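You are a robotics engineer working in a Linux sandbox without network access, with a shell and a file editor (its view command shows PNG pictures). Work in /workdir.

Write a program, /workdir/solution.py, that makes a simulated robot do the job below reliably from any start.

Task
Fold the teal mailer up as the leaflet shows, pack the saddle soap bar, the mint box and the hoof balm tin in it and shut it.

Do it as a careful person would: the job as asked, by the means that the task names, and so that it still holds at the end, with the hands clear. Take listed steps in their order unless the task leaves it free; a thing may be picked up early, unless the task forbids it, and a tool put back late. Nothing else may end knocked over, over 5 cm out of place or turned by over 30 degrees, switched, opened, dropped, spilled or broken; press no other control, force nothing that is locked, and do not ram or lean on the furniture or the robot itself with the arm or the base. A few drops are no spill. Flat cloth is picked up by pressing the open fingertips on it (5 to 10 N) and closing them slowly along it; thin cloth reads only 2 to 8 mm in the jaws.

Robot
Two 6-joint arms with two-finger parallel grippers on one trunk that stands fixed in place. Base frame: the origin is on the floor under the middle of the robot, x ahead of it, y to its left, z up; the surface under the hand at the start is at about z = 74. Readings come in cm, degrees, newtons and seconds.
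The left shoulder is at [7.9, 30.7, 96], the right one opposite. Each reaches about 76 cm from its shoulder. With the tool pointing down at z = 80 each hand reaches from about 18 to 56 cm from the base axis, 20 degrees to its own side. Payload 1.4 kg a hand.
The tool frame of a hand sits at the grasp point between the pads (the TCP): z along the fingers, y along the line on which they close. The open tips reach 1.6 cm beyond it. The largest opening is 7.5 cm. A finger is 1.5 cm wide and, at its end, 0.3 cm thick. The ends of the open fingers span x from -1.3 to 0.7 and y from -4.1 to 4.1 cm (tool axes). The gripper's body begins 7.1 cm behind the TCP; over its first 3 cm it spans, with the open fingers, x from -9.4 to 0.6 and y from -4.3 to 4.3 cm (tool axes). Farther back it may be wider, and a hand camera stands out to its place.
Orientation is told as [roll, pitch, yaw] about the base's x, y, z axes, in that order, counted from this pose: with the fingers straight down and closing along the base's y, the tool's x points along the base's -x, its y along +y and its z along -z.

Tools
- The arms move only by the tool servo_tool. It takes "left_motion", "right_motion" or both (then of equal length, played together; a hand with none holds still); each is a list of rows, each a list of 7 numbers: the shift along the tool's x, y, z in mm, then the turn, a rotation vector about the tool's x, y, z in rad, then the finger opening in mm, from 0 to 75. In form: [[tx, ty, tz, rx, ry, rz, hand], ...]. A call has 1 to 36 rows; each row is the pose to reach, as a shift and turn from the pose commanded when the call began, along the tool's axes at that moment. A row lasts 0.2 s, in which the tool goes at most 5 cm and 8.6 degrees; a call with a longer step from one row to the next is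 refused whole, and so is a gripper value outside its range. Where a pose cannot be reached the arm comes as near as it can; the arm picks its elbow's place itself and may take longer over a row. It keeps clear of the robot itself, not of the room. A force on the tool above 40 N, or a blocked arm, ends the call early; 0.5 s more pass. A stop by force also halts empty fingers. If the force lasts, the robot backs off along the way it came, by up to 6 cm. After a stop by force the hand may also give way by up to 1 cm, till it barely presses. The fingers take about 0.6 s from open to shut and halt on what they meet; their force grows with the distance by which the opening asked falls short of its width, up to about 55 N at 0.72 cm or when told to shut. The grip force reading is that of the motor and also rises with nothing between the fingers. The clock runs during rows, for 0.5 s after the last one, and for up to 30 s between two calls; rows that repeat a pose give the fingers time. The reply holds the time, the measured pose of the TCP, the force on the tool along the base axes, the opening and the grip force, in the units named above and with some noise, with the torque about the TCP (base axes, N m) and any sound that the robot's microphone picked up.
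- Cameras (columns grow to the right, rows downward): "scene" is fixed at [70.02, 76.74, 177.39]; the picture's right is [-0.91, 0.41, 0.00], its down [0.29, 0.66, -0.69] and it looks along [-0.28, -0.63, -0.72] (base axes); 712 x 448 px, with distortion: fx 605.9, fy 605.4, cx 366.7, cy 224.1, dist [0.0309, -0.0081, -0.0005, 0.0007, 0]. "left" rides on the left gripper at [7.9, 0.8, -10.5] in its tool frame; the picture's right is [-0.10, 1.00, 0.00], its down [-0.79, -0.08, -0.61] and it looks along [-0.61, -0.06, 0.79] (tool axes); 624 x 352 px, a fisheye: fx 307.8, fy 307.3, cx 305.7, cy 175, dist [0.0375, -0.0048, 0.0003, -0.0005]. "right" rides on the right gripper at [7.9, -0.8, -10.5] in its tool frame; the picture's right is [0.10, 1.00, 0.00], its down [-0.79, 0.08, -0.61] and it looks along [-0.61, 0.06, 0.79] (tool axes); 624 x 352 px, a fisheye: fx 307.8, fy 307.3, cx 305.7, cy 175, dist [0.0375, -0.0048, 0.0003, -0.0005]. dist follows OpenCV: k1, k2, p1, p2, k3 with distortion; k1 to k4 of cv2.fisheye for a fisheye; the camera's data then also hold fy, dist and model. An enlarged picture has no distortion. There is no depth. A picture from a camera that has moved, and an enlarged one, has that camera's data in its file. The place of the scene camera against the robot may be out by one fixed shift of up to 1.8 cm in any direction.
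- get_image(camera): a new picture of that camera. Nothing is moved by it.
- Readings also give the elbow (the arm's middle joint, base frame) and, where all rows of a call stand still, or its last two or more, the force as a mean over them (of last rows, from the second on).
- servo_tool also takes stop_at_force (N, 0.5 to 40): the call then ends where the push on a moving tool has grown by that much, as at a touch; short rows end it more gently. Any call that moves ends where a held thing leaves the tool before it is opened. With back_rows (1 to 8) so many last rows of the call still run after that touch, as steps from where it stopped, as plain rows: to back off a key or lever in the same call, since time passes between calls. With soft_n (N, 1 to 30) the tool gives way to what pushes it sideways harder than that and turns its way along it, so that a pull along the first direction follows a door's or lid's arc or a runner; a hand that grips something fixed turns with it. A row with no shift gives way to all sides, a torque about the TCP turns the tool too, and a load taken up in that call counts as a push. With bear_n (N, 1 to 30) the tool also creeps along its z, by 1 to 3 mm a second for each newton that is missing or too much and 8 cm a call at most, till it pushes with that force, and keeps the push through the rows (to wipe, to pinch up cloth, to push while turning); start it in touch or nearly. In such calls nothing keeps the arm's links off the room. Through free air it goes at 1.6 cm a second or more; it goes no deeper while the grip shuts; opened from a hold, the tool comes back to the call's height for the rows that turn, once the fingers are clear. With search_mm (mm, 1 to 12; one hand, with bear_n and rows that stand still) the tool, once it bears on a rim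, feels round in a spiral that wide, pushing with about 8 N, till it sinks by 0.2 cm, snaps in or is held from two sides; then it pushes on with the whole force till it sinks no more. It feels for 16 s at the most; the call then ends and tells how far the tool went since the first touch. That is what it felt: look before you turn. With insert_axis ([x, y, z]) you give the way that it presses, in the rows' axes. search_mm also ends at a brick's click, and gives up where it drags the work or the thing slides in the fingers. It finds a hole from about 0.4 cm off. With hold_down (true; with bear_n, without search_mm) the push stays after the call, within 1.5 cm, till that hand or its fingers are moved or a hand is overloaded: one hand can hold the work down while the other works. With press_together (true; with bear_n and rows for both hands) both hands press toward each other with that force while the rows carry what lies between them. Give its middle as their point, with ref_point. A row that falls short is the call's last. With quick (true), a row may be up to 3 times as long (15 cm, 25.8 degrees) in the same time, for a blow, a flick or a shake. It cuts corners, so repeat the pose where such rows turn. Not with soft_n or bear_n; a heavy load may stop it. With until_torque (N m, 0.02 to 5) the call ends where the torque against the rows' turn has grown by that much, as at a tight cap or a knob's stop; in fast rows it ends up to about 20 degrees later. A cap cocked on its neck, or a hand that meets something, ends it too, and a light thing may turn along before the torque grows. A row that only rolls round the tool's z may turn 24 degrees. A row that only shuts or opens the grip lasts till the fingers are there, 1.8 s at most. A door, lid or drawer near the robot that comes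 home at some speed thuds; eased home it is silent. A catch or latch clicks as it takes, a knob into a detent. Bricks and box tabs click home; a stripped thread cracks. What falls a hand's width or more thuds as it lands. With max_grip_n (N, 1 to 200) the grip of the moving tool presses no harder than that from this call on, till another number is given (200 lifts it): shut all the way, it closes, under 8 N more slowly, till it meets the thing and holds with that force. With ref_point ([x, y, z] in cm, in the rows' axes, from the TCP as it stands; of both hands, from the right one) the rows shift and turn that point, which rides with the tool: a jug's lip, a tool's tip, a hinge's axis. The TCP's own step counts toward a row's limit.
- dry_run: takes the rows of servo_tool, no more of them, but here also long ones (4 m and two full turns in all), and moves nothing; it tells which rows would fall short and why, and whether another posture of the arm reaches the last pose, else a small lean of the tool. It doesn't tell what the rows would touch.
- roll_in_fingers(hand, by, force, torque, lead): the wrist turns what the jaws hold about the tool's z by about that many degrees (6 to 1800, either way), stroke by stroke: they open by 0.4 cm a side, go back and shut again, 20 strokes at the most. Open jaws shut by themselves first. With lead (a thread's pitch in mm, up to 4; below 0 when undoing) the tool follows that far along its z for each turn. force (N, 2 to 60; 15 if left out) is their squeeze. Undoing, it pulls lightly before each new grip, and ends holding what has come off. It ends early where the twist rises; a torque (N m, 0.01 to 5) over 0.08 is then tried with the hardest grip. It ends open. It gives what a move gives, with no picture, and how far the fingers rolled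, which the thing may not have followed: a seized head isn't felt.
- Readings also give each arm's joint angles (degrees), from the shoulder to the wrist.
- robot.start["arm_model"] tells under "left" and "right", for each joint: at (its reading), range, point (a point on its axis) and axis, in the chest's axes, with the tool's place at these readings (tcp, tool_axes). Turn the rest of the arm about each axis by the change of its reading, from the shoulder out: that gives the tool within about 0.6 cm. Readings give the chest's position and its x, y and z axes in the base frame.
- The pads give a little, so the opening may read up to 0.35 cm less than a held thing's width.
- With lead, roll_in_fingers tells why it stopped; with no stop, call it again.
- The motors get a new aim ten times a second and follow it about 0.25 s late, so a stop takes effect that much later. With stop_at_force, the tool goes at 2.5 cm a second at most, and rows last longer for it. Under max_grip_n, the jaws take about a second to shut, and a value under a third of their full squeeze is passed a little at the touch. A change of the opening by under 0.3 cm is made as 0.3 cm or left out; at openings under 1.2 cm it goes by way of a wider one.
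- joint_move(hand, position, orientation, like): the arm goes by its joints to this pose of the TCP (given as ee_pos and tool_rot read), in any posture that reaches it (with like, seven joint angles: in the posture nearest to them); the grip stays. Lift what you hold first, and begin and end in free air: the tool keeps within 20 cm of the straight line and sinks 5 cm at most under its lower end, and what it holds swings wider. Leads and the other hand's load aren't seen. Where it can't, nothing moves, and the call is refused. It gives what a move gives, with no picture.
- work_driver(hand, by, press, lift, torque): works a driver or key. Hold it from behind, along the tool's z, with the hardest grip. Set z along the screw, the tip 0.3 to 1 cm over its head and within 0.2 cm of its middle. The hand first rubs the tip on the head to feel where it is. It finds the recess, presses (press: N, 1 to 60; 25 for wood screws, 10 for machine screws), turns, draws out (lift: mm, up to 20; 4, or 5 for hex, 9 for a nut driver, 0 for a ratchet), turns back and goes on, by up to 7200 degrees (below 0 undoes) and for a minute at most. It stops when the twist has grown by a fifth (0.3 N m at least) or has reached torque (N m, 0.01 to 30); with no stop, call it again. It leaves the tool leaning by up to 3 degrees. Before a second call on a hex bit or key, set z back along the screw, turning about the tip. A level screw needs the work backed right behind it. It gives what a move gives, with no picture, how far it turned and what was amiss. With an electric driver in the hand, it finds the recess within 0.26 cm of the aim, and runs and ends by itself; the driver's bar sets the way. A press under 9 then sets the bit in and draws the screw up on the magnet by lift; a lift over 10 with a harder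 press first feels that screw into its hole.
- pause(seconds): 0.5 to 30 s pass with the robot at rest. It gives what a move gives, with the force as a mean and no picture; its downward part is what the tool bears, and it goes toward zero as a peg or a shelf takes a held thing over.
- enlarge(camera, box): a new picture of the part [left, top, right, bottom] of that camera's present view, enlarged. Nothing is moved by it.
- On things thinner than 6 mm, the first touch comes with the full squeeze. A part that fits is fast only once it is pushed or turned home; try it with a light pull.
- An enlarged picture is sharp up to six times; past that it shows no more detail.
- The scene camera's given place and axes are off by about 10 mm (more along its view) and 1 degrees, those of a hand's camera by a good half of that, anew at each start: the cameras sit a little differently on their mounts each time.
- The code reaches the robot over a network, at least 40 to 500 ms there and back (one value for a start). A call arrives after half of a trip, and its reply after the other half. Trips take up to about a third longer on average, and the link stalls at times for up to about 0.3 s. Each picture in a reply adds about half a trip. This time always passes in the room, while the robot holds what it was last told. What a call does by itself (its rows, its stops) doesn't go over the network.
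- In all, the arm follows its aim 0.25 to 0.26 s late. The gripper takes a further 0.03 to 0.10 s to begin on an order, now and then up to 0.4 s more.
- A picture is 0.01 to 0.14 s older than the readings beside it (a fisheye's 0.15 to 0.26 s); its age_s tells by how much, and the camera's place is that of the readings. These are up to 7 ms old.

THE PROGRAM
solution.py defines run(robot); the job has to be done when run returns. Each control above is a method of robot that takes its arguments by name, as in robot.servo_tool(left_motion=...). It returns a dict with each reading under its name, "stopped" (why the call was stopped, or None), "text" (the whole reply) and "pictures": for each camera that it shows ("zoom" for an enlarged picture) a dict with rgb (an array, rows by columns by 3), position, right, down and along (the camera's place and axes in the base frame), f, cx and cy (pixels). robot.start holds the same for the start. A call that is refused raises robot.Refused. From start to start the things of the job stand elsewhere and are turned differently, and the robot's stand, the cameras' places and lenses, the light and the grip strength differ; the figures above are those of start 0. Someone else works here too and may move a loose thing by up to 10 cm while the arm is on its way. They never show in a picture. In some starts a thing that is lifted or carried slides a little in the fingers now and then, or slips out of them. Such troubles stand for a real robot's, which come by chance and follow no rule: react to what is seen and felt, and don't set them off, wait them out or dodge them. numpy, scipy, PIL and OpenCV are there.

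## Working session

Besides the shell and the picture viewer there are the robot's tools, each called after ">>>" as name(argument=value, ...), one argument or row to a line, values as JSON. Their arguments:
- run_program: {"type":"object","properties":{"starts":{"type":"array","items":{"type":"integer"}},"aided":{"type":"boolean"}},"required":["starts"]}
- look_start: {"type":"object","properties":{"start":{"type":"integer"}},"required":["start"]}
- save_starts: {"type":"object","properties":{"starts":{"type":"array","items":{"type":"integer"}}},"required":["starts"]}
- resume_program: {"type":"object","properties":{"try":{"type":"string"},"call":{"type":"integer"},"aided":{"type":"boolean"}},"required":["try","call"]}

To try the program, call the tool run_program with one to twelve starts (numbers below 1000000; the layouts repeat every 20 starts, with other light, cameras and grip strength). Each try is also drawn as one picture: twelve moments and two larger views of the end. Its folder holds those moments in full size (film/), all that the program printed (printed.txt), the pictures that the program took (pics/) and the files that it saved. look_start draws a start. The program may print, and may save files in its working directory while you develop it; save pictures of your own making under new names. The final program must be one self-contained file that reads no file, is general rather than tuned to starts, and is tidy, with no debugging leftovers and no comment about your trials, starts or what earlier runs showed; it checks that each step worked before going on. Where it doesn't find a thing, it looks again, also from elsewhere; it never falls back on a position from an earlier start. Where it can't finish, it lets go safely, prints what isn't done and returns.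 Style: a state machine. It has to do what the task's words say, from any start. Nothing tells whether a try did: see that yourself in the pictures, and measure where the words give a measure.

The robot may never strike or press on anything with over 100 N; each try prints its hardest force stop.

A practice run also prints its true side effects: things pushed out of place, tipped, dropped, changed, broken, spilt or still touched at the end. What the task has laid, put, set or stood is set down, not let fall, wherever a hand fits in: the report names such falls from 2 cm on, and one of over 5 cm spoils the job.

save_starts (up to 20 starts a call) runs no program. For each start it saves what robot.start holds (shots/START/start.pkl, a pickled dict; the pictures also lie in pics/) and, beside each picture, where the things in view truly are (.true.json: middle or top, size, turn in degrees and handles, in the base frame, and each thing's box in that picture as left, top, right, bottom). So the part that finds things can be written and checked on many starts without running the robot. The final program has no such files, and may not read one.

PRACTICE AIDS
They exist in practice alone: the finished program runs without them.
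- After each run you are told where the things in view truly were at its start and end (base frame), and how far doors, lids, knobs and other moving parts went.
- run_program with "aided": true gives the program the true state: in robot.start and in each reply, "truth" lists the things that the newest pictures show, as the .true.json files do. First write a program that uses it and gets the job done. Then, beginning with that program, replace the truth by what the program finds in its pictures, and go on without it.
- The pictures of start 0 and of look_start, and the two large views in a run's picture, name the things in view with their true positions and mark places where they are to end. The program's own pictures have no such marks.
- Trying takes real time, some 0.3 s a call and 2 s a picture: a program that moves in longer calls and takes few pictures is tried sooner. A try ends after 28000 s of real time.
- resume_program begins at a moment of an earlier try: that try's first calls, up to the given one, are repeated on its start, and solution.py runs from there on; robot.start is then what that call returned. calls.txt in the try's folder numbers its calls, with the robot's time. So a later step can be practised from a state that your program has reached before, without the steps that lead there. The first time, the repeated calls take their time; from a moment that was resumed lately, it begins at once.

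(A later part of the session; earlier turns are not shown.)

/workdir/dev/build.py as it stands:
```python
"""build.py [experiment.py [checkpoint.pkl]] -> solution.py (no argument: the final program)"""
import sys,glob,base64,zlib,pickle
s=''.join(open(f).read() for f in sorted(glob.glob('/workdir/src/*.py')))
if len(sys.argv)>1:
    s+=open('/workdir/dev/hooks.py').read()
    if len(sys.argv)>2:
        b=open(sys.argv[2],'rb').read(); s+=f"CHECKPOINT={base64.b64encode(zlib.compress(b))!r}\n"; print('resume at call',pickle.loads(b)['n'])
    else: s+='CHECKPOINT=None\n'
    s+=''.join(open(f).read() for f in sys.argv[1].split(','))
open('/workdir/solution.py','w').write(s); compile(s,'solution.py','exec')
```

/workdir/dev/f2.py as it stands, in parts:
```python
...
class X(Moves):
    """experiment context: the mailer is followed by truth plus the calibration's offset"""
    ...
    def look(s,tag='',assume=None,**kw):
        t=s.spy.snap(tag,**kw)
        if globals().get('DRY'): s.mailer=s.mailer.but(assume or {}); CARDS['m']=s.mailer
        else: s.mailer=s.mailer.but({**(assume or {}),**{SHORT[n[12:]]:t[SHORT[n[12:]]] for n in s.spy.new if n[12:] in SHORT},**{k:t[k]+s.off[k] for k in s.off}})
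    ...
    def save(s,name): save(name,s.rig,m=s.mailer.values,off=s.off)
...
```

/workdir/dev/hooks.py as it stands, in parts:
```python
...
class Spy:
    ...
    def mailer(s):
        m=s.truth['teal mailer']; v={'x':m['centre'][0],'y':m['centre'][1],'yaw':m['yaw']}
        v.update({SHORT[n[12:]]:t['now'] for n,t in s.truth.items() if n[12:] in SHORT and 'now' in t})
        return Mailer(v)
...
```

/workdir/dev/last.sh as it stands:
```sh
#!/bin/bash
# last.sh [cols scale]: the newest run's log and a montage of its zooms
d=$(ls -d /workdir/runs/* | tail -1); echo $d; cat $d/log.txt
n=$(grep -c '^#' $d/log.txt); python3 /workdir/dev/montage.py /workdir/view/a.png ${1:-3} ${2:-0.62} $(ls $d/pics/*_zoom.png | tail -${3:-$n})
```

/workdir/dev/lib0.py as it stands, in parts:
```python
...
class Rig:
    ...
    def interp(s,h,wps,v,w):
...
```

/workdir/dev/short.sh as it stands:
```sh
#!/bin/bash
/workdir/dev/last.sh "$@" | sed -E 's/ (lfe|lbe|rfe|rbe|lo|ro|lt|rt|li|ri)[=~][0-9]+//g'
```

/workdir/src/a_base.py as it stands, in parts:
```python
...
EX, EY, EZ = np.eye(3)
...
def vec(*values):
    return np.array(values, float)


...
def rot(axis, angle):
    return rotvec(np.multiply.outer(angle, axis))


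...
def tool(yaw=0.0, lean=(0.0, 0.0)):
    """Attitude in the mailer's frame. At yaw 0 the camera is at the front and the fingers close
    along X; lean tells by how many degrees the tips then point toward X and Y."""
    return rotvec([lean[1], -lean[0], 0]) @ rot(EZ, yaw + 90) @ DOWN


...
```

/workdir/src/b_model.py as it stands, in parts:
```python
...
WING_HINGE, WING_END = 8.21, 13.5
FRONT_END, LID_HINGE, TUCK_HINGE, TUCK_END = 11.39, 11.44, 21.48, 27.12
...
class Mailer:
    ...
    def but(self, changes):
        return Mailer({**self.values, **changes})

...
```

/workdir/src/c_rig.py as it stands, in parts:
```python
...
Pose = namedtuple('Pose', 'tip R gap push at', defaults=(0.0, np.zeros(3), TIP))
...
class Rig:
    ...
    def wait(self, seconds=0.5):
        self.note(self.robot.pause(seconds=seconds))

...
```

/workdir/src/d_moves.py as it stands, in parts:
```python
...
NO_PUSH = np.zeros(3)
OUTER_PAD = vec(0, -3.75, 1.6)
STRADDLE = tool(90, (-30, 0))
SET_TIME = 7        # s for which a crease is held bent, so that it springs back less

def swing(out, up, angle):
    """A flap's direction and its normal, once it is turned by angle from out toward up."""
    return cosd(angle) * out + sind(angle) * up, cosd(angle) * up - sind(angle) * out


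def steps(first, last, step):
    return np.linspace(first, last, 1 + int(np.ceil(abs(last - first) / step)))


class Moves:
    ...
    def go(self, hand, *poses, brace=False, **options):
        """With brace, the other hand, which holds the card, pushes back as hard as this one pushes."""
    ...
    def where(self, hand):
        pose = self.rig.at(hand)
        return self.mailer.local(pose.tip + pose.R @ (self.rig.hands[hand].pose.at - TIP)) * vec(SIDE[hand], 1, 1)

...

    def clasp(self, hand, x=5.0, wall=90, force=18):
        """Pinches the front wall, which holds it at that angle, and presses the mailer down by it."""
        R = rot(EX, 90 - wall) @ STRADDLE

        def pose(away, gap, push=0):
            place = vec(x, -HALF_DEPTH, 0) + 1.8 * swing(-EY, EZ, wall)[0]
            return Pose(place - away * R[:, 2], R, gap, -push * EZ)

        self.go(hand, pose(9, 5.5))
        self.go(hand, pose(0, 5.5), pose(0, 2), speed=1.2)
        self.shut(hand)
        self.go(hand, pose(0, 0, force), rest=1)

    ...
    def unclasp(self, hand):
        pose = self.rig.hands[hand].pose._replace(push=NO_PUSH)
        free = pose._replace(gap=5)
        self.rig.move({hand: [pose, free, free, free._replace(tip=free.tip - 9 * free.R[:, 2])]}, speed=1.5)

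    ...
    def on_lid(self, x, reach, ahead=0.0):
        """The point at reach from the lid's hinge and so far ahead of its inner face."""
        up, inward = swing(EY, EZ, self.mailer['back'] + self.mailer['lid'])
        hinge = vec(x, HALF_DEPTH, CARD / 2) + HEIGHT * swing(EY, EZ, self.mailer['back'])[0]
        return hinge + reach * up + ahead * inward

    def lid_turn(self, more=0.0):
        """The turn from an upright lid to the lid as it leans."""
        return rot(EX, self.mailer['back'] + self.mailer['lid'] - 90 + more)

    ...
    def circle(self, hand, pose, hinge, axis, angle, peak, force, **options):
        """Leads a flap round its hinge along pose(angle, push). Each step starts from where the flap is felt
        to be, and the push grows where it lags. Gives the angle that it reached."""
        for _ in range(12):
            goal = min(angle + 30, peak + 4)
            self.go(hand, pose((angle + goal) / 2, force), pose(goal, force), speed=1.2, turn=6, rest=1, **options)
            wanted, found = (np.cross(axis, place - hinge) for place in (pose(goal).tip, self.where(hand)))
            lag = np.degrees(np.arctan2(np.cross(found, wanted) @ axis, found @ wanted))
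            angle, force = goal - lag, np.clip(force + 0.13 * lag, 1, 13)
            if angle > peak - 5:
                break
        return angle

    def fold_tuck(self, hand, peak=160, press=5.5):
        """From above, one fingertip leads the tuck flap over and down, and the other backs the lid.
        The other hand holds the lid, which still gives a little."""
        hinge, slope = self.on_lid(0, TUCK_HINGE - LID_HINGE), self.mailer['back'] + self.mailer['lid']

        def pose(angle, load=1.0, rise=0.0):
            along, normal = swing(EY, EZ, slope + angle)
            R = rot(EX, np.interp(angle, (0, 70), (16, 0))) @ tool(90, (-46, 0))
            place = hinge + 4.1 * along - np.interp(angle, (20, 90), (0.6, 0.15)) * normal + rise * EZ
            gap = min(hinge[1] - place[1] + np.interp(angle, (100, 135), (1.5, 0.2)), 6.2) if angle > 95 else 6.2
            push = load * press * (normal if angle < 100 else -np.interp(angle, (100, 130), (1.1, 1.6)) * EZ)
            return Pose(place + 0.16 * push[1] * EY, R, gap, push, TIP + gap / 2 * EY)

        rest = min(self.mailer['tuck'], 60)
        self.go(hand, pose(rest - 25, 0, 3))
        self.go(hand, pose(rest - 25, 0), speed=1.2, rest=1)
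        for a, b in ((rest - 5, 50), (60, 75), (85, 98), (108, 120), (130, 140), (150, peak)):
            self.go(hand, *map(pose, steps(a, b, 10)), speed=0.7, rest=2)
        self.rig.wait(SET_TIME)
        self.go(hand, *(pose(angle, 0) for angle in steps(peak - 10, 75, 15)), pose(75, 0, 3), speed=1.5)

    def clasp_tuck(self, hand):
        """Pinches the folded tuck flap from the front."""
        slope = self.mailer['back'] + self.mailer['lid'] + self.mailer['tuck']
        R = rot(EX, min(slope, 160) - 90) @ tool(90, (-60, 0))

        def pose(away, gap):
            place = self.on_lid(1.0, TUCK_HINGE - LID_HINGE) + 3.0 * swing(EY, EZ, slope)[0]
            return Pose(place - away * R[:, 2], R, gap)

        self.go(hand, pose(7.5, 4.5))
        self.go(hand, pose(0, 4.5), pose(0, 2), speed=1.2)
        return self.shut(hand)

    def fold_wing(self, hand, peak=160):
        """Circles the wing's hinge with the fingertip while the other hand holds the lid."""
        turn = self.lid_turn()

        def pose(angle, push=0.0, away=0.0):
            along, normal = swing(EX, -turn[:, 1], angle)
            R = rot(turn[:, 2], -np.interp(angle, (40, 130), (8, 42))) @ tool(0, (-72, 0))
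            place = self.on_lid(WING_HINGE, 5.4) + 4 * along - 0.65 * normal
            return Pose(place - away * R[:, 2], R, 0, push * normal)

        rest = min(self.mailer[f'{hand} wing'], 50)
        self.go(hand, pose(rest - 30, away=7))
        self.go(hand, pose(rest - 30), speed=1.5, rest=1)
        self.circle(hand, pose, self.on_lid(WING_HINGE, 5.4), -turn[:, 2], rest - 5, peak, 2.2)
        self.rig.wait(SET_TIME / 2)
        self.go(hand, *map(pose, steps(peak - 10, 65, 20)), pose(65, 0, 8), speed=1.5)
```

```bash
cd /workdir
python3 - <<'E'
s=open('src/d_moves.py').read()
a=s.index("    def fold_tuck("); b=s.index("    def clasp_tuck(")
s=s[:a]+'''    def fold_tuck(self, hand, peak=158):
        """From above, the fingertip leads the tuck flap over and down. The other hand holds the lid,
        which still gives a little."""
        hinge, slope = self.on_lid(0, TUCK_HINGE - LID_HINGE), self.mailer['back'] + self.mailer['lid']

        def pose(angle, push=0.0, rise=0.0):
            along, normal = swing(EY, EZ, slope + angle)
            place = hinge + 4.0 * along - np.interp(angle, (20, 90, 160), (0.6, 0.2, 0.4)) * normal
            R = rot(EX, np.interp(angle, (0, 70, 160), (16, 8, 25))) @ tool(90, (-46, 0))
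            return Pose(place + 0.14 * push * normal[1] * EY + rise * EZ, R, 0, push * normal)

        rest = min(self.mailer['tuck'], 60)
        self.go(hand, pose(rest - 25, 0, 3))
        self.go(hand, pose(rest - 25), speed=1.2, rest=1)
        self.circle(hand, pose, hinge, EX, rest - 5, peak, 5)
        self.rig.wait(SET_TIME)
        self.go(hand, *map(pose, steps(peak - 10, 70, 15)), pose(70, 0, 3), speed=1.5)

'''+s[b:]
s=s.replace("(pose(goal).tip, self.where(hand))","(pose(goal, force).tip, self.where(hand))")
open('src/d_moves.py','w').write(s)
E
cat > dev/g38.py <<'E'
@logged
def run(robot):
    x=X(robot); tr=dict(at=(0,5,13),half=12); x.look(assume={'back':91})
    def snap(tag): x.spy.snap(tag+str(x.where('right').round(1)),**tr)
    x.go('left',Pose(vec(14,2,24),tool(70,(-45,16)),0))
    x.trace=tr; x.fold_tuck('left'); snap('tuck'); x.mailer=x.mailer.but({'tuck':92}); x.save('tucked')
    x.go('left',Pose(vec(16,4,23),tool(50,(-50,0)),0),Pose(vec(20,7,16),tool(10,(-65,10)),0)); x.trace=None
    x.fold_wing('left'); snap('wing'); x.save('left_flaps')
    print(x.clasp_tuck('left')); snap('tuck held'); x.unclasp('right'); snap('swap'); x.save('swap')
    x.go('right',Pose(vec(24,7,15),tool(45,(-66,10)),0))
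    x.trace=tr; x.fold_wing('right'); snap('wing'); x.unclasp('left'); x.look('free',**tr); x.save('flaps')
E
python3 dev/build.py dev/f2.py,dev/g38.py runs/066_start7/ck_lid_held.pkl; CARDS='lid,right wing,back' python3 dev/dry.py
```

```text
resume at call 213
time 86
okunclasp:661 card -0.0@0/10 rfinger/right wing
```

>>> resume_program(
  try="066_start7",
  call=213,
  aided=true,
)

```text
start 7: the program ran to its end; ended at 589 s after 55 calls; force stops 0; side effects: none; picture: runs/072_start7/film.png
truly, at the start (base frame, cm): teal mailer middle [38.3, -1.0, 74.1], turned -90.0 degrees; saddle soap bar middle [64.7, 21.2, 74.9], turned -48.0 degrees; teal mailer inside top [38.7, -1.0, 74.3], turned -90.0 degrees; mint box middle [52.5, 30.1, 74.8], turned 78.0 degrees; hoof balm tin middle [36.5, -51.7, 74.9], turned 162.0 degrees; teal mailer right front ear middle [30.0, -12.2, 74.1], turned to -0.0 degrees (shut 90.0, open 0.0); teal mailer right outer wall middle [38.2, -13.5, 74.1], turned to -0.0 degrees (shut 90.0, open 0.0); teal mailer right wall top middle [38.2, -17.0, 74.1], turned to -0.0 degrees (shut 90.0, open 0.0); teal mailer left front ear middle [30.2, 10.3, 74.1], turned to -0.0 degrees (shut 90.0, open 0.0); teal mailer front wall middle [30.0, -1.0, 74.1], turned to 0.0 degrees (shut 90.0, open 0.0); teal mailer right inner wall middle [38.2, -20.4, 74.1], turned to -0.0 degrees (shut 90.0, open 0.0); teal mailer left outer wall middle [38.3, 11.5, 74.1], turned to -0.0 degrees (shut 90.0, open 0.0); teal mailer left wall top middle [38.3, 15.0, 74.1], turned to -0.0 degrees (shut 90.0, open 0.0); teal mailer left inner wall middle [38.4, 18.4, 74.1], turned to -0.0 degrees (shut 90.0, open 0.0); teal mailer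 right back ear middle [46.4, -12.3, 74.1], turned to 0.0 degrees (shut 90.0, open 0.0); teal mailer left back ear middle [46.5, 10.2, 74.1], turned to 0.0 degrees (shut 90.0, open 0.0)
truly, at the end (base frame, cm): teal mailer middle [37.3, 2.2, 74.1], turned -125.0 degrees; saddle soap bar middle [64.7, 21.2, 74.9], turned -48.0 degrees; mint box middle [52.5, 30.1, 74.8], turned 78.0 degrees; hoof balm tin middle [36.5, -51.7, 74.9], turned 162.0 degrees; teal mailer left lid wing middle [45.7, 6.5, 85.9], turned to 87.0 degrees (shut 90.0, open 0.0); teal mailer right lid wing middle [36.4, -9.9, 85.3], turned to 13.7 degrees (shut 90.0, open 0.0); teal mailer tuck flap middle [43.4, -2.1, 92.6], turned to 34.4 degrees (shut 90.0, open 0.0); teal mailer left wall top middle [42.4, 9.6, 80.4], turned to 94.7 degrees (shut 90.0, open 0.0); teal mailer lid middle [42.8, -1.6, 85.2], turned to -18.9 degrees (shut 90.0, open 0.0); teal mailer left front ear middle [40.1, 11.2, 77.1], turned to 89.5 degrees (shut 90.0, open 0.0); teal mailer left inner wall middle [42.2, 9.3, 77.3], turned to 84.6 degrees (shut 90.0, open 0.0); teal mailer left outer wall middle [42.6, 9.9, 77.3], turned to 89.6 degrees (shut 90.0, open 0.0); teal mailer front wall middle [33.1, 5.1, 77.3], turned to 90.3 degrees (shut 90.0, open 0.0); teal mailer back wall middle [41.5, -0.7, 77.3], turned to 90.4 degrees (shut 90.0, open 0.0); teal mailer right wall top middle [32.1, -5.2, 80.5], turned to 80.9 degrees (shut 90.0, open 0.0); teal mailer right back ear middle [34.5, -6.8, 77.1], turned to 89.5 degrees (shut 90.0, open 0.0)
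truly, parts that move: teal mailer right front ear turns from 90 (shut) to 0 (open) degrees: -0 at the start, -0 to 89.5 on the way, 89.5 at the end; teal mailer right outer wall turns from 90 (shut) to 0 (open) degrees: -0 at the start, -0 to 89.6 on the way, 89.6 at the end; teal mailer right wall top turns from 90 (shut) to 0 (open) degrees: -0 at the start, -0 to 80.9 on the way, 80.9 at the end; teal mailer left front ear turns from 90 (shut) to 0 (open) degrees: -0 at the start, -0 to 89.5 on the way, 89.5 at the end; teal mailer front wall turns from 90 (shut) to 0 (open) degrees: 0 at the start, 0 to 90.3 on the way, 90.3 at the end; teal mailer right inner wall turns from 90 (shut) to 0 (open) degrees: -0 at the start, -0 to 98.3 on the way, 98.3 at the end; teal mailer left outer wall turns from 90 (shut) to 0 (open) degrees: -0 at the start, -0 to 89.6 on the way, 89.6 at the end; teal mailer left wall top turns from 90 (shut) to 0 (open) degrees: -0 at the start, -0 to 94.8 on the way, 94.7 at the end
```

```bash
cd /workdir; dev/short.sh 4 0.52 12
```

```text
/workdir/runs/072_start7
#214 t486  M(39.1,-1.1,-94) tilt0 front~90 back~89 lid=-11 tuck=-1 rw=4 ? front,back
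#219 t495 l[-0.1  4.5 19.6] e[-0.1 -1.2 -0.7] g0.00/36 M(38.5,-1.0,-92) tilt0 front=90 back=91 lid=-10 tuck=36 rw=4 ? 
#221 t497 l[-0.1  4.3 19.6] e[-0.1  1.2  1.2] g0.00/37 M(38.4,-1.0,-92) tilt0 front=90 back=91 lid=-10 tuck=38 rw=4 ? 
#223 t499 l[ 0.1  4.3 18.7] e[0.1 1.4 0.7] g0.00/37 M(38.4,-1.0,-92) tilt0 front=90 back=91 lid=-10 tuck=43 rw=4 ? 
#225 t501 l[ 0.4  4.4 17.8] e[0.4 1.8 0.5] g0.00/37 M(38.4,-1.0,-92) tilt0 front~90 back=91 lid=-10 tuck=48 rw=4 ? front
#227 t503 l[ 0.8  5.  16.8] e[0.8 2.2 0.3] g0.00/37 M(38.4,-1.0,-92) tilt0 front~90 back=91 lid=-10 tuck=53 rw=4 ? front
#229 t505 l[ 1.3  6.3 15.5] e[1.3 2.8 0.2] g0.00/37 M(38.4,-1.0,-92) tilt0 front~90 back=91 lid=-11 tuck=61 rw=4 ? front
#232 t516 tuck[ 6.4  5.5 11.6] M(38.3,-1.0,-93) tilt1 front=90 back=91 lid=-12 tuck=37 rw=4 ? 
saved tucked call 232
#244 t542 wing[ 6.7  6.4 11.6] M(39.6,-1.6,-94) tilt0 front~90 back=91 lid=-10 tuck=36 lw=87 rw=4 ? front
saved left_flaps call 244
0.0
#248 t555 tuck held[ 6.7  6.4 11.6] M(39.5,-1.5,-94) tilt0 front~90 back=91 lid=-10 tuck=36 lw=87 rw=4 ? front
#250 t559 swap[14.8  7.  15.1] M(39.5,-1.5,-94) tilt0 front~90 back=91 lid=-15 tuck=36 lw=87 rw=10 ? front
saved swap call 250
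#255 t568 r[11.7  3.8 11.8] e[-0.3 -0.9 -0.2] g0.00/36 M(37.7,-1.1,-104) tilt0 front~90 back=91 lid=-15 tuck=36 lw=87 rw=13 ? front
#257 t570 r[ 9.9  1.9 12.3] e[-0.3 -0.5 -0.1] g0.00/36 M(36.1,0.3,-113) tilt0 front~90 back=91 lid=-15 tuck=36 lw=87 rw=13 ? front
#259 t572 r[ 7.4  1.8 12.6] e[-0.3 -0.2  0.1] g0.00/37 M(35.9,1.9,-120) tilt0 front~90 back=91 lid=-17 tuck=36 lw=87 rw=14 ? front
#261 t574 r[ 5.6  3.3 12.3] e[0.  0.3 0. ] g0.00/36 M(36.0,2.5,-124) tilt0 front~90 back=91 lid=-17 tuck=36 lw=87 rw=14 ? front
#263 t576 r[ 4.7  4.8 12.3] e[0.2 0.5 0.2] g0.00/37 M(36.0,2.5,-124) tilt0 front~90 back=91 lid=-17 tuck=36 lw=87 rw=14 ? front
#266 t585 wing[17.7  1.  15.3] M(36.0,2.5,-124) tilt0 front=90 back=91 lid=-17 tuck=36 lw=87 rw=14 ? 
#268 t588 free M(37.3,2.2,-125) tilt0 front=90 back=90 lid=-19 tuck=34 lw=87 rw=14 ? 
saved flaps call 268
```

```bash
cd /workdir
python3 - <<'E'
s=open('src/d_moves.py').read()
s=s.replace('''        self.circle(hand, pose, hinge, EX, rest - 5, peak, 5)
''','''        for a, b in ((rest - 5, 50), (60, 75), (85, 98), (108, 120), (130, 140), (150, peak)):
            self.go(hand, *(pose(angle, np.interp(angle, (70, 110), (6, 4.5))) for angle in steps(a, b, 10)), speed=0.7, rest=2)
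''').replace("def fold_tuck(self, hand, peak=158)","def fold_tuck(self, hand, peak=155)")
open('src/d_moves.py','w').write(s)
E
python3 dev/build.py dev/f2.py,dev/g38.py runs/066_start7/ck_lid_held.pkl
```

```text
resume at call 213
```

>>> resume_program(
  try="066_start7",
  call=213,
  aided=true,
)

```text
start 7: the program ran to its end; ended at 589 s after 55 calls; force stops 0; side effects: none; picture: runs/073_start7/film.png
truly, at the start (base frame, cm): teal mailer middle [38.3, -1.0, 74.1], turned -90.0 degrees; saddle soap bar middle [64.7, 21.2, 74.9], turned -48.0 degrees; teal mailer inside top [38.7, -1.0, 74.3], turned -90.0 degrees; mint box middle [52.5, 30.1, 74.8], turned 78.0 degrees; hoof balm tin middle [36.5, -51.7, 74.9], turned 162.0 degrees; teal mailer right front ear middle [30.0, -12.2, 74.1], turned to -0.0 degrees (shut 90.0, open 0.0); teal mailer right outer wall middle [38.2, -13.5, 74.1], turned to -0.0 degrees (shut 90.0, open 0.0); teal mailer right wall top middle [38.2, -17.0, 74.1], turned to -0.0 degrees (shut 90.0, open 0.0); teal mailer left front ear middle [30.2, 10.3, 74.1], turned to -0.0 degrees (shut 90.0, open 0.0); teal mailer front wall middle [30.0, -1.0, 74.1], turned to 0.0 degrees (shut 90.0, open 0.0); teal mailer right inner wall middle [38.2, -20.4, 74.1], turned to -0.0 degrees (shut 90.0, open 0.0); teal mailer left outer wall middle [38.3, 11.5, 74.1], turned to -0.0 degrees (shut 90.0, open 0.0); teal mailer left wall top middle [38.3, 15.0, 74.1], turned to -0.0 degrees (shut 90.0, open 0.0); teal mailer left inner wall middle [38.4, 18.4, 74.1], turned to -0.0 degrees (shut 90.0, open 0.0); teal mailer right back ear middle [46.4, -12.3, 74.1], turned to 0.0 degrees (shut 90.0, open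 0.0); teal mailer left back ear middle [46.5, 10.2, 74.1], turned to 0.0 degrees (shut 90.0, open 0.0)
truly, at the end (base frame, cm): teal mailer middle [35.6, -1.0, 74.1], turned -94.0 degrees; saddle soap bar middle [64.7, 21.2, 74.9], turned -48.0 degrees; teal mailer inside top [36.0, -1.0, 74.3], turned -94.0 degrees; mint box middle [52.5, 30.1, 74.8], turned 78.0 degrees; hoof balm tin middle [36.5, -51.7, 74.9], turned 162.0 degrees; teal mailer left lid wing middle [40.8, 7.6, 85.9], turned to 71.4 degrees (shut 90.0, open 0.0); teal mailer tuck flap middle [41.6, -1.4, 91.5], turned to 74.6 degrees (shut 90.0, open 0.0); teal mailer right lid wing middle [39.6, -9.3, 85.9], turned to 93.4 degrees (shut 90.0, open 0.0); teal mailer left wall top middle [36.2, 8.0, 80.4], turned to 94.7 degrees (shut 90.0, open 0.0); teal mailer lid middle [42.3, -1.4, 85.2], turned to -18.9 degrees (shut 90.0, open 0.0); teal mailer right wall top middle [35.0, -10.0, 80.5], turned to 80.9 degrees (shut 90.0, open 0.0); teal mailer left outer wall middle [36.2, 8.4, 77.3], turned to 89.6 degrees (shut 90.0, open 0.0); teal mailer left inner wall middle [36.2, 7.7, 77.3], turned to 84.6 degrees (shut 90.0, open 0.0); teal mailer left back ear middle [39.1, 7.8, 77.1], turned to 89.5 degrees (shut 90.0, open 0.0); teal mailer right outer wall middle [35.0, -10.3, 77.3], turned to 89.6 degrees (shut 90.0, open 0.0); teal mailer right back ear middle [37.9, -10.1, 77.1], turned to 89.5 degrees (shut 90.0, open 0.0)
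truly, parts that move: teal mailer right front ear turns from 90 (shut) to 0 (open) degrees: -0 at the start, -0 to 89.5 on the way, 89.5 at the end; teal mailer right outer wall turns from 90 (shut) to 0 (open) degrees: -0 at the start, -0 to 89.6 on the way, 89.6 at the end; teal mailer right wall top turns from 90 (shut) to 0 (open) degrees: -0 at the start, -0 to 80.9 on the way, 80.9 at the end; teal mailer left front ear turns from 90 (shut) to 0 (open) degrees: -0 at the start, -0 to -0 on the way, -0 at the end; teal mailer front wall turns from 90 (shut) to 0 (open) degrees: 0 at the start, 0 to 90.3 on the way, 90.3 at the end; teal mailer right inner wall turns from 90 (shut) to 0 (open) degrees: -0 at the start, -0 to 98.3 on the way, 98.3 at the end; teal mailer left outer wall turns from 90 (shut) to 0 (open) degrees: -0 at the start, -0 to 89.6 on the way, 89.6 at the end; teal mailer left wall top turns from 90 (shut) to 0 (open) degrees: -0 at the start, -0 to 94.8 on the way, 94.7 at the end
```

```bash
cd /workdir; dev/short.sh 4 0.52 12
```

```text
/workdir/runs/073_start7
#214 t486  M(39.1,-1.1,-94) tilt0 front~90 back~89 lid=-11 tuck=-1 rw=4 ? front,back
#219 t496 l[-0.1  3.7 19.5] e[-0.1 -0.2 -0.2] g0.00/37 M(38.2,-0.9,-92) tilt0 front=90 back=91 lid=-10 tuck=43 rw=4 ? 
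#221 t498 l[-0.   2.6 17.9] e[-0.  -0.3 -0.4] g0.00/37 M(38.2,-0.9,-92) tilt0 front~90 back=91 lid=-10 tuck=78 rw=4 ? front
#223 t501 l[ 0.5  2.  15.7] e[ 0.5 -0.7 -0.9] g0.00/37 M(38.3,-0.9,-92) tilt0 front~90 back=91 lid=-11 tuck=114 rw=4 ? front
#225 t503 l[ 0.5  2.6 14.5] e[ 0.5 -0.5 -0.7] g0.00/37 M(39.2,-1.2,-93) tilt0 front~90 back=91 lid=-10 tuck=130 rw=4 ? front
#227 t505 l[-0.7  4.4 15.3] e[-0.7  0.5  1.2] g0.00/37 M(39.2,-1.2,-94) tilt4 front~90 back=91 lid=-5 tuck=130 rw=3 ? front
#229 t507 l[-1.   7.3 16.1] e[-1.   2.6  2.9] g0.00/37 M(39.2,-1.2,-94) tilt0 front~90 back=90 lid=-10 tuck=78 rw=4 ? front
#232 t518 tuck[ 6.2  5.4 11.7] M(38.3,-0.7,-93) tilt1 front=90 back=91 lid=-13 tuck=75 rw=4 ? 
saved tucked call 232
#244 t544 wing[ 6.7  6.4 11.5] M(39.6,-1.6,-94) tilt0 front~90 back=91 lid=-10 tuck=75 lw=85 rw=4 ? front
saved left_flaps call 244
0.21
#248 t556 tuck held[ 6.7  6.3 11.5] M(39.6,-1.6,-94) tilt0 front~90 back=91 lid=-10 tuck=81 lw=85 rw=4 ? front
#250 t560 swap[14.7  7.  15.1] M(39.6,-1.6,-94) tilt0 front~90 back=91 lid=-10 tuck=81 lw=85 rw=10 ? front
saved swap call 250
#255 t569 r[12.1  4.3 11.5] e[ 0.1 -0.3 -0.5] g0.00/36 M(37.3,-1.7,-96) tilt0 front~90 back=91 lid=-20 tuck=90 lw=85 rw=30 ? front
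#257 t571 r[10.7  2.4 12. ] e[-0.  -0.4 -0.3] g0.00/37 M(35.4,-1.4,-95) tilt6 front~90 back=91 lid=-21 tuck=96 lw=85 rw=67 ? front
#259 t573 r[ 8.3  1.7 12.4] e[-0.2 -0.3 -0. ] g0.00/37 M(35.6,-1.3,-94) tilt7 front~90 back=90 lid=-21 tuck=97 lw=85 rw=102 ? front
#261 t575 r[ 6.2  2.3 12.4] e[-0.1 -0.1  0.1] g0.00/36 M(35.6,-1.3,-94) tilt7 front~90 back=90 lid=-20 tuck=97 lw=85 rw=130 ? front
#263 t576 r[ 4.7  4.1 12.5] e[-0.   0.3  0.4] g0.00/37 M(35.8,-1.3,-93) tilt8 front~90 back=90 lid=-19 tuck=96 lw=85 rw=160 ? front
#266 t585 wing[17.7  1.  15.3] M(35.8,-1.3,-94) tilt8 front~90 back=90 lid=-19 tuck=96 lw=85 rw=94 ? front
#268 t589 free M(35.6,-1.0,-94) tilt0 front~90 back~90 lid=-19 tuck=75 lw=71 rw=93 ? front,back
saved flaps call 268
```

```bash
cd /workdir
python3 - <<'E'
s=open('src/d_moves.py').read()
a=s.index("    def fold_tuck("); b=s.index("    def clasp_tuck(")
s=s[:a]+'''    def fold_tuck(self, hand, peak=160):
        """From above, the fingertip leads the tuck flap over and down. The other hand holds the lid,
        which still gives a little."""
        hinge, slope = self.on_lid(0, TUCK_HINGE - LID_HINGE), self.mailer['back'] + self.mailer['lid']

        def pose(angle, load=1.0, rise=0.0):
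            along, normal = swing(EY, EZ, slope + angle)
            place = (hinge + np.interp(angle, (70, 120), (4, 4.5)) * along
                     - np.interp(angle, (20, 90), (0.6, 0.2)) * normal)
            R = (rot(EX, np.interp(angle, (0, 70, 100, 160), (16, 8, 15, 50)))
                 @ tool(90, (np.interp(angle, (60, 120), (-46, -25)), 0)))
            push = load * np.interp(angle, (70, 110), (6, 4.5)) * swing(EY, EZ, slope + min(angle, 50 + 0.6 * angle))[1]
            return Pose(place + 0.14 * push[1] * EY + rise * EZ, R, 0, push)

        rest = min(self.mailer['tuck'], 60)
        self.go(hand, pose(rest - 25, 0, 3))
        self.go(hand, pose(rest - 25, 0), speed=1.2, rest=1)
        for a, b in ((rest - 5, 50), (60, 98), (108, 120), (130, 140), (150, peak)):
            self.go(hand, *map(pose, steps(a, b, 10)), speed=0.7, turn=4, rest=2)
        self.rig.wait(SET_TIME)
        self.go(hand, *(pose(angle, 0) for angle in steps(peak - 10, 70, 15)), pose(70, 0, 3), speed=1.5)

'''+s[b:]
a=s.index("    def clasp_tuck("); b=s.index("    def fold_wing(")
s=s[:a]+s[b:]
s=s.replace('''    def clasp(self, hand, x=5.0, wall=90, force=18):''','''    def clasp(self, hand, x=5.0, wall=90, force=18, height=1.8, opening=5.5):''').replace("+ 1.8 * swing(-EY, EZ, wall)[0]","+ height * swing(-EY, EZ, wall)[0]").replace('''        self.go(hand, pose(9, 5.5))
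        self.go(hand, pose(0, 5.5), pose(0, 2), speed=1.2)''','''        self.go(hand, pose(9, opening))
        self.go(hand, pose(0, opening), pose(0, 2), speed=1.2)''')
open('src/d_moves.py','w').write(s)
E
cat > dev/g38.py <<'E'
@logged
def run(robot):
    x=X(robot); tr=dict(at=(0,5,13),half=12); x.look(assume={'back':91})
    def snap(tag): x.spy.snap(tag+str(x.where('right').round(1)),**tr)
    x.go('left',Pose(vec(14,2,24),tool(70,(-45,16)),0))
    x.trace=tr; x.fold_tuck('left'); snap('tuck'); x.mailer=x.mailer.but({'tuck':92}); x.save('tucked')
    x.go('left',Pose(vec(16,4,23),tool(50,(-50,0)),0),Pose(vec(20,7,16),tool(10,(-65,10)),0)); x.trace=None
    x.fold_wing('left'); x.look('wing',**tr); x.save('left_flaps')
    x.go('left',Pose(vec(16,-5,15),tool(60,(-40,10)),4))
    x.clasp('left',4,height=3,opening=4); x.unclasp('right'); x.look('swap',**tr); x.save('swap')
    x.go('right',Pose(vec(24,7,15),tool(45,(-66,10)),0))
    x.trace=tr; x.fold_wing('right'); snap('wing'); x.unclasp('left'); x.look('free',**tr); x.save('flaps')
E
python3 dev/build.py dev/f2.py,dev/g38.py runs/066_start7/ck_lid_held.pkl; CARDS='lid,right wing,back' python3 dev/dry.py
```

```text
resume at call 213
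time 93
okunclasp:661 card -0.0@0/10 rfinger/right wing
```

>>> resume_program(
  try="066_start7",
  call=213,
  aided=true,
)

```text
start 7: the program ran to its end; ended at 593 s after 54 calls; force stops 0; side effects: none; picture: runs/074_start7/film.png
truly, at the start (base frame, cm): teal mailer middle [38.3, -1.0, 74.1], turned -90.0 degrees; saddle soap bar middle [64.7, 21.2, 74.9], turned -48.0 degrees; teal mailer inside top [38.7, -1.0, 74.3], turned -90.0 degrees; mint box middle [52.5, 30.1, 74.8], turned 78.0 degrees; hoof balm tin middle [36.5, -51.7, 74.9], turned 162.0 degrees; teal mailer right front ear middle [30.0, -12.2, 74.1], turned to -0.0 degrees (shut 90.0, open 0.0); teal mailer right outer wall middle [38.2, -13.5, 74.1], turned to -0.0 degrees (shut 90.0, open 0.0); teal mailer right wall top middle [38.2, -17.0, 74.1], turned to -0.0 degrees (shut 90.0, open 0.0); teal mailer left front ear middle [30.2, 10.3, 74.1], turned to -0.0 degrees (shut 90.0, open 0.0); teal mailer front wall middle [30.0, -1.0, 74.1], turned to 0.0 degrees (shut 90.0, open 0.0); teal mailer right inner wall middle [38.2, -20.4, 74.1], turned to -0.0 degrees (shut 90.0, open 0.0); teal mailer left outer wall middle [38.3, 11.5, 74.1], turned to -0.0 degrees (shut 90.0, open 0.0); teal mailer left wall top middle [38.3, 15.0, 74.1], turned to -0.0 degrees (shut 90.0, open 0.0); teal mailer left inner wall middle [38.4, 18.4, 74.1], turned to -0.0 degrees (shut 90.0, open 0.0); teal mailer right back ear middle [46.4, -12.3, 74.1], turned to 0.0 degrees (shut 90.0, open 0.0); teal mailer left back ear middle [46.5, 10.2, 74.1], turned to 0.0 degrees (shut 90.0, open 0.0)
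truly, at the end (base frame, cm): teal mailer middle [39.5, -1.6, 74.1], turned -94.0 degrees; saddle soap bar middle [64.7, 21.2, 74.9], turned -48.0 degrees; mint box middle [52.5, 30.1, 74.8], turned 78.0 degrees; hoof balm tin middle [36.5, -51.7, 74.9], turned 162.0 degrees; teal mailer left wall top middle [40.1, 7.4, 80.4], turned to 94.7 degrees (shut 90.0, open 0.0); teal mailer left lid wing middle [44.8, 6.4, 85.9], turned to 87.1 degrees (shut 90.0, open 0.0); teal mailer left outer wall middle [40.2, 7.8, 77.3], turned to 89.6 degrees (shut 90.0, open 0.0); teal mailer left inner wall middle [40.1, 7.1, 77.3], turned to 84.6 degrees (shut 90.0, open 0.0); teal mailer right lid wing middle [44.8, -12.3, 85.4], turned to 24.1 degrees (shut 90.0, open 0.0); teal mailer front wall middle [34.4, -1.2, 77.3], turned to 90.5 degrees (shut 90.0, open 0.0); teal mailer right wall top middle [38.9, -10.6, 80.5], turned to 80.9 degrees (shut 90.0, open 0.0); teal mailer lid middle [46.4, -2.0, 85.1], turned to -21.1 degrees (shut 90.0, open 0.0); teal mailer right outer wall middle [38.9, -10.9, 77.3], turned to 89.6 degrees (shut 90.0, open 0.0); teal mailer right inner wall middle [38.9, -10.2, 77.5], turned to 98.3 degrees (shut 90.0, open 0.0); teal mailer back wall middle [44.6, -1.9, 77.3], turned to 90.3 degrees (shut 90.0, open 0.0); teal mailer right back ear middle [41.7, -10.7, 77.1], turned to 89.5 degrees (shut 90.0, open 0.0)
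truly, parts that move: teal mailer right front ear turns from 90 (shut) to 0 (open) degrees: -0 at the start, -0 to 89.5 on the way, 89.5 at the end; teal mailer right outer wall turns from 90 (shut) to 0 (open) degrees: -0 at the start, -0 to 89.6 on the way, 89.6 at the end; teal mailer right wall top turns from 90 (shut) to 0 (open) degrees: -0 at the start, -0 to 80.9 on the way, 80.9 at the end; teal mailer left front ear turns from 90 (shut) to 0 (open) degrees: -0 at the start, -0 to -0 on the way, -0 at the end; teal mailer front wall turns from 90 (shut) to 0 (open) degrees: 0 at the start, 0 to 90.6 on the way, 90.5 at the end; teal mailer right inner wall turns from 90 (shut) to 0 (open) degrees: -0 at the start, -0 to 98.3 on the way, 98.3 at the end; teal mailer left outer wall turns from 90 (shut) to 0 (open) degrees: -0 at the start, -0 to 89.6 on the way, 89.6 at the end; teal mailer left wall top turns from 90 (shut) to 0 (open) degrees: -0 at the start, -0 to 94.8 on the way, 94.7 at the end
```

```bash
cd /workdir; dev/short.sh 4 0.52 12
```

```text
/workdir/runs/074_start7
#214 t486  M(39.1,-1.1,-94) tilt0 front~90 back~89 lid=-11 tuck=-1 rw=4 ? front,back
#219 t496 l[-0.1  3.6 19.5] e[-0.1 -0.3 -0.2] g0.00/37 M(38.1,-0.9,-92) tilt0 front=90 back=91 lid=-10 tuck=43 rw=4 ? 
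#221 t499 l[-0.1  4.5 17.8] e[-0.1  2.1  1.1] g0.00/37 M(38.1,-0.9,-92) tilt0 front~90 back=91 lid=-11 tuck=47 rw=4 ? front
#223 t502 l[ 0.2  4.9 16.9] e[0.2 2.2 2. ] g0.00/37 M(38.2,-0.9,-92) tilt0 front~90 back=91 lid=-11 tuck=60 rw=4 ? front
#225 t504 l[ 0.1  5.6 16.4] e[0.1 2.1 2.8] g0.00/37 M(38.2,-0.9,-92) tilt0 front~90 back=91 lid=-11 tuck=74 rw=4 ? front
#227 t506 l[-0.4  6.8 16.4] e[-0.4  2.   3.9] g0.00/37 M(38.6,-1.3,-94) tilt7 front~90 back=91 lid=-3 tuck=88 rw=4 ? front
#230 t519 tuck[ 6.5  5.6 11.5] M(38.4,-1.2,-93) tilt0 front=90 back=90 lid=-12 tuck=51 rw=4 ? 
saved tucked call 230
#242 t544 wing M(39.5,-1.5,-94) tilt0 front~90 back=90 lid=-10 tuck=51 lw=87 rw=4 ? front
saved left_flaps call 242
#249 t562 swap M(39.5,-1.5,-94) tilt0 front=90 back=91 lid=-15 tuck~51 lw=87 rw=10 ? tuck
saved swap call 249
#254 t572 r[11.9  4.6 12. ] e[ 0.  -0.1 -0.2] g0.00/40 M(39.5,-1.5,-94) tilt0 front=91 back=91 lid~-15 tuck~51 lw~87 rw=37 ? lid,tuck
#256 t573 r[ 9.9  2.3 12.6] e[-0.5 -0.9  0.1] g0.00/39 M(39.5,-1.5,-94) tilt0 front=90 back=90 lid~-15 tuck~51 lw~87 rw=28 ? lid,tuck
#258 t575 r[ 7.5  2.2 12.8] e[-0.2 -0.4  0.1] g0.00/39 M(39.5,-1.5,-94) tilt0 front=90 back~90 lid=-18 tuck=51 lw~87 rw=28 ? back
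#260 t577 r[ 5.7  3.6 12.7] e[0.1 0.2 0.3] g0.00/39 M(39.5,-1.5,-94) tilt0 front=90 back~90 lid=-18 tuck=51 lw~87 rw=28 ? back
#262 t579 r[ 4.7  5.1 12.4] e[0.2 0.4 0.3] g0.00/39 M(39.5,-1.5,-94) tilt0 front=90 back~90 lid=-21 tuck=51 lw~87 rw=24 ? back
#265 t588 wing[17.6  1.4 15.4] M(39.5,-1.6,-94) tilt0 front=90 back=90 lid=-21 tuck~51 lw=87 rw=24 ? tuck
#267 t593 free M(39.5,-1.6,-94) tilt0 front=90 back=90 lid=-21 tuck~51 lw=87 rw=24 ? tuck
saved flaps call 267
```

```bash
cd /workdir
python3 - <<'E'
s=open('src/d_moves.py').read()
s=s.replace("OUTER_PAD = vec(0, -3.75, 1.6)\n","OUTER_PAD = vec(0, -3.75, 1.6)\nCORNER = vec(0.7, 0, 1.6)\n")
a=s.index("    def fold_tuck(")
s=s[:a]+'''    def fold_tuck(self, hand, peak=160):
        """From above, the fingertip leads the tuck flap over and down. The other hand holds the lid,
        which still gives a little."""
        hinge, slope = self.on_lid(0.5, TUCK_HINGE - LID_HINGE), self.mailer['back'] + self.mailer['lid']

        def pose(angle, load=1.0, rise=0.0):
            along, normal = swing(EY, EZ, slope + angle)
            give = load * np.interp(angle, (0, 30, 100, 135, 160), (0, -1, -1, 0, 0.3))
            place = hinge + 4.4 * along - np.interp(angle, (20, 90), (0.45, 0.15)) * normal + vec(0, give, rise)
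            R = (rot(EX, np.interp(angle, (0, 70, 100, 160), (16, 8, 15, 50)))
                 @ tool(90, (np.interp(angle, (60, 120), (-46, -25)), 0)))
            push = np.interp(angle, (70, 110), (5.5, 4.2)) * swing(EY, EZ, slope + min(angle, 40 + 0.65 * angle))[1]
            return Pose(place, R, 0, load * push, CORNER)

        rest = min(self.mailer['tuck'], 60)
        self.go(hand, pose(rest - 25, 0, 3))
        self.go(hand, pose(rest - 25, 0), speed=1.2, rest=1)
        for a, b in ((rest - 5, 50), (60, 98), (108, 120), (130, 140), (150, peak)):
            self.go(hand, *map(pose, steps(a, b, 10)), speed=0.35, turn=4, rest=2)
        self.rig.wait(SET_TIME)
        self.go(hand, *(pose(angle, 0) for angle in steps(peak - 10, 70, 15)), pose(70, 0, 3), speed=1.5)

    def fold_wing(self, hand, peak=162):
        """Circles the wing's hinge with the fingertip."""
        turn = self.lid_turn()

        def pose(angle, push=0.0, away=0.0):
            along, normal = swing(EX, -turn[:, 1], angle)
            R = rot(turn[:, 2], -np.interp(angle, (40, 130), (8, 42))) @ tool(0, (-72, 0))
            place = self.on_lid(WING_HINGE, 5.6) + 3.9 * along - 0.15 * normal
            return Pose(place - away * R[:, 2], R, 0, push * normal, CORNER)

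        rest = min(self.mailer[f'{hand} wing'], 50)
        self.go(hand, pose(rest - 30, away=7))
        self.go(hand, pose(rest - 30), speed=1.5, rest=1)
        self.circle(hand, pose, self.on_lid(WING_HINGE, 5.6), -turn[:, 2], rest - 5, peak, 2.2)
        self.rig.wait(SET_TIME / 2)
        self.go(hand, *map(pose, steps(peak - 10, 65, 20)), pose(65, 0, 8), speed=1.5)
'''
open('src/d_moves.py','w').write(s)
E
python3 dev/build.py dev/f2.py,dev/g38.py runs/066_start7/ck_lid_held.pkl; CARDS='lid,right wing,back' python3 dev/dry.py
```

```text
resume at call 213
time 98
okunclasp:662 card -0.0@0/10 rfinger/right wing
```

>>> resume_program(
  try="066_start7",
  call=213,
  aided=true,
)

```text
start 7: the program ran to its end; ended at 598 s after 54 calls; force stops 0; side effects: none; picture: runs/075_start7/film.png
truly, at the start (base frame, cm): teal mailer middle [38.3, -1.0, 74.1], turned -90.0 degrees; saddle soap bar middle [64.7, 21.2, 74.9], turned -48.0 degrees; teal mailer inside top [38.7, -1.0, 74.3], turned -90.0 degrees; mint box middle [52.5, 30.1, 74.8], turned 78.0 degrees; hoof balm tin middle [36.5, -51.7, 74.9], turned 162.0 degrees; teal mailer right front ear middle [30.0, -12.2, 74.1], turned to -0.0 degrees (shut 90.0, open 0.0); teal mailer right outer wall middle [38.2, -13.5, 74.1], turned to -0.0 degrees (shut 90.0, open 0.0); teal mailer right wall top middle [38.2, -17.0, 74.1], turned to -0.0 degrees (shut 90.0, open 0.0); teal mailer left front ear middle [30.2, 10.3, 74.1], turned to -0.0 degrees (shut 90.0, open 0.0); teal mailer front wall middle [30.0, -1.0, 74.1], turned to 0.0 degrees (shut 90.0, open 0.0); teal mailer right inner wall middle [38.2, -20.4, 74.1], turned to -0.0 degrees (shut 90.0, open 0.0);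 teal mailer left outer wall middle [38.3, 11.5, 74.1], turned to -0.0 degrees (shut 90.0, open 0.0); teal mailer left wall top middle [38.3, 15.0, 74.1], turned to -0.0 degrees (shut 90.0, open 0.0); teal mailer left inner wall middle [38.4, 18.4, 74.1], turned to -0.0 degrees (shut 90.0, open 0.0); teal mailer right back ear middle [46.4, -12.3, 74.1], turned to 0.0 degrees (shut 90.0, open 0.0); teal mailer left back ear middle [46.5, 10.2, 74.1], turned to 0.0 degrees (shut 90.0, open 0.0)
truly, at the end (base frame, cm): teal mailer middle [39.7, -1.4, 74.1], turned -94.0 degrees; saddle soap bar middle [64.7, 21.2, 74.9], turned -48.0 degrees; teal mailer inside top [40.1, -1.5, 74.3], turned -94.0 degrees; mint box middle [52.5, 30.1, 74.8], turned 78.0 degrees; hoof balm tin middle [36.5, -51.7, 74.9], turned 162.0 degrees; teal mailer left wall top middle [40.4, 7.6, 80.4], turned to 94.7 degrees (shut 90.0, open 0.0); teal mailer left lid wing middle [43.8, 6.6, 85.7], turned to 86.8 degrees (shut 90.0, open 0.0); teal mailer left outer wall middle [40.4, 7.9, 77.3], turned to 89.6 degrees (shut 90.0, open 0.0); teal mailer left inner wall middle [40.3, 7.2, 77.3], turned to 84.6 degrees (shut 90.0, open 0.0); teal mailer right lid wing middle [42.6, -10.3, 85.7], turned to 80.3 degrees (shut 90.0, open 0.0); teal mailer left back ear middle [43.3, 7.3, 77.2], turned to 89.4 degrees (shut 90.0, open 0.0); teal mailer front wall middle [34.6, -1.1, 77.3], turned to 90.3 degrees (shut 90.0, open 0.0); teal mailer right wall top middle [39.0, -10.4, 80.5], turned to 80.9 degrees (shut 90.0, open 0.0); teal mailer tuck flap middle [43.5, -1.7, 91.2], turned to 78.6 degrees (shut 90.0, open 0.0); teal mailer lid middle [45.5, -1.9, 85.4], turned to -6.2 degrees (shut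 90.0, open 0.0); teal mailer right outer wall middle [39.0, -10.8, 77.3], turned to 89.6 degrees (shut 90.0, open 0.0)
truly, parts that move: teal mailer right front ear turns from 90 (shut) to 0 (open) degrees: -0 at the start, -0 to 89.5 on the way, 89.5 at the end; teal mailer right outer wall turns from 90 (shut) to 0 (open) degrees: -0 at the start, -0 to 89.6 on the way, 89.6 at the end; teal mailer right wall top turns from 90 (shut) to 0 (open) degrees: -0 at the start, -0 to 80.9 on the way, 80.9 at the end; teal mailer left front ear turns from 90 (shut) to 0 (open) degrees: -0 at the start, -0 to -0 on the way, -0 at the end; teal mailer front wall turns from 90 (shut) to 0 (open) degrees: 0 at the start, 0 to 90.4 on the way, 90.3 at the end; teal mailer right inner wall turns from 90 (shut) to 0 (open) degrees: -0 at the start, -0 to 98.3 on the way, 98.3 at the end; teal mailer left outer wall turns from 90 (shut) to 0 (open) degrees: -0 at the start, -0 to 89.6 on the way, 89.6 at the end; teal mailer left wall top turns from 90 (shut) to 0 (open) degrees: -0 at the start, -0 to 94.8 on the way, 94.7 at the end
```

```bash
cd /workdir; dev/short.sh 4 0.52 12
```

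```text
/workdir/runs/075_start7
#214 t486  M(39.1,-1.1,-94) tilt0 front~90 back~89 lid=-11 tuck=-1 rw=4 ? front,back
#219 t499 l[ 0.6  3.4 19.4] e[ 0.1  0.2 -0.5] g0.00/37 M(37.8,-0.8,-91) tilt1 front=90 back=91 lid=-11 tuck=41 rw=4 ? 
#221 t503 l[ 0.7  1.4 16.2] e[ 0.2  0.  -0.4] g0.00/37 M(37.9,-0.7,-92) tilt0 front~90 back=91 lid=-11 tuck=101 rw=4 ? front
#223 t506 l[ 0.6  2.1 14.8] e[ 0.1 -0.1 -0.2] g0.00/37 M(38.2,-0.9,-93) tilt0 front~90 back=91 lid=-11 tuck=122 rw=3 ? front
#225 t509 l[ 0.4  3.5 14.2] e[-0.1  0.1  0.6] g0.00/37 M(39.1,-1.2,-94) tilt5 front~90 back=90 lid=-4 tuck=129 rw=3 ? front
#227 t512 l[ 0.1  5.2 13.7] e[-0.4  0.5  1.1] g0.00/37 M(39.7,-1.8,-96) tilt22 front=90 back~90 lid=16 tuck=131 rw=2 ? back
#230 t524 tuck[ 6.7  6.7 11.6] M(39.6,-1.6,-95) tilt5 front=90 back=90 lid=-4 tuck=79 rw=4 ? 
saved tucked call 230
#242 t550 wing M(39.6,-1.6,-95) tilt5 front~90 back=90 lid=-4 tuck=79 lw=87 rw=4 ? front
saved left_flaps call 242
#249 t568 swap M(39.7,-1.4,-94) tilt0 front=90 back=90 lid=-6 tuck~79 lw=87 rw=10 ? tuck
saved swap call 249
#254 t577 r[11.4  3.4 12.1] e[-0.1 -0.4 -0.1] g0.00/39 M(39.7,-1.4,-94) tilt0 front=90 back~90 lid~-6 tuck~79 lw=87 rw=25 ? back,lid,tuck
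#256 t579 r[ 9.8  1.8 12.4] e[ 0.1 -0.4 -0. ] g0.00/39 M(39.7,-1.4,-94) tilt0 front=90 back~90 lid~-6 tuck~79 lw=87 rw=62 ? back,lid,tuck
#258 t581 r[ 7.7  1.6 12.3] e[ 0.  -0.3 -0.2] g0.00/39 M(39.7,-1.4,-94) tilt0 front=90 back~90 lid~-6 tuck=79 lw~87 rw=101 ? back,lid
#260 t583 r[ 6.   2.7 12.4] e[0.1 0.  0.1] g0.00/39 M(39.7,-1.4,-94) tilt0 front=90 back~90 lid=-9 tuck=79 lw~87 rw=123 ? back
#262 t585 r[ 5.   4.7 12.5] e[0.4 0.5 0.4] g0.00/40 M(39.7,-1.4,-94) tilt0 front=90 back~90 lid=-21 tuck=79 lw~87 rw=138 ? back
#265 t593 wing[17.2  0.7 15.1] M(39.7,-1.4,-94) tilt0 front=90 back=89 lid=-6 tuck~79 lw=87 rw=80 ? tuck
#267 t598 free M(39.7,-1.4,-94) tilt0 front=90 back~89 lid=-6 tuck=79 lw=87 rw=80 ? back
saved flaps call 267
```

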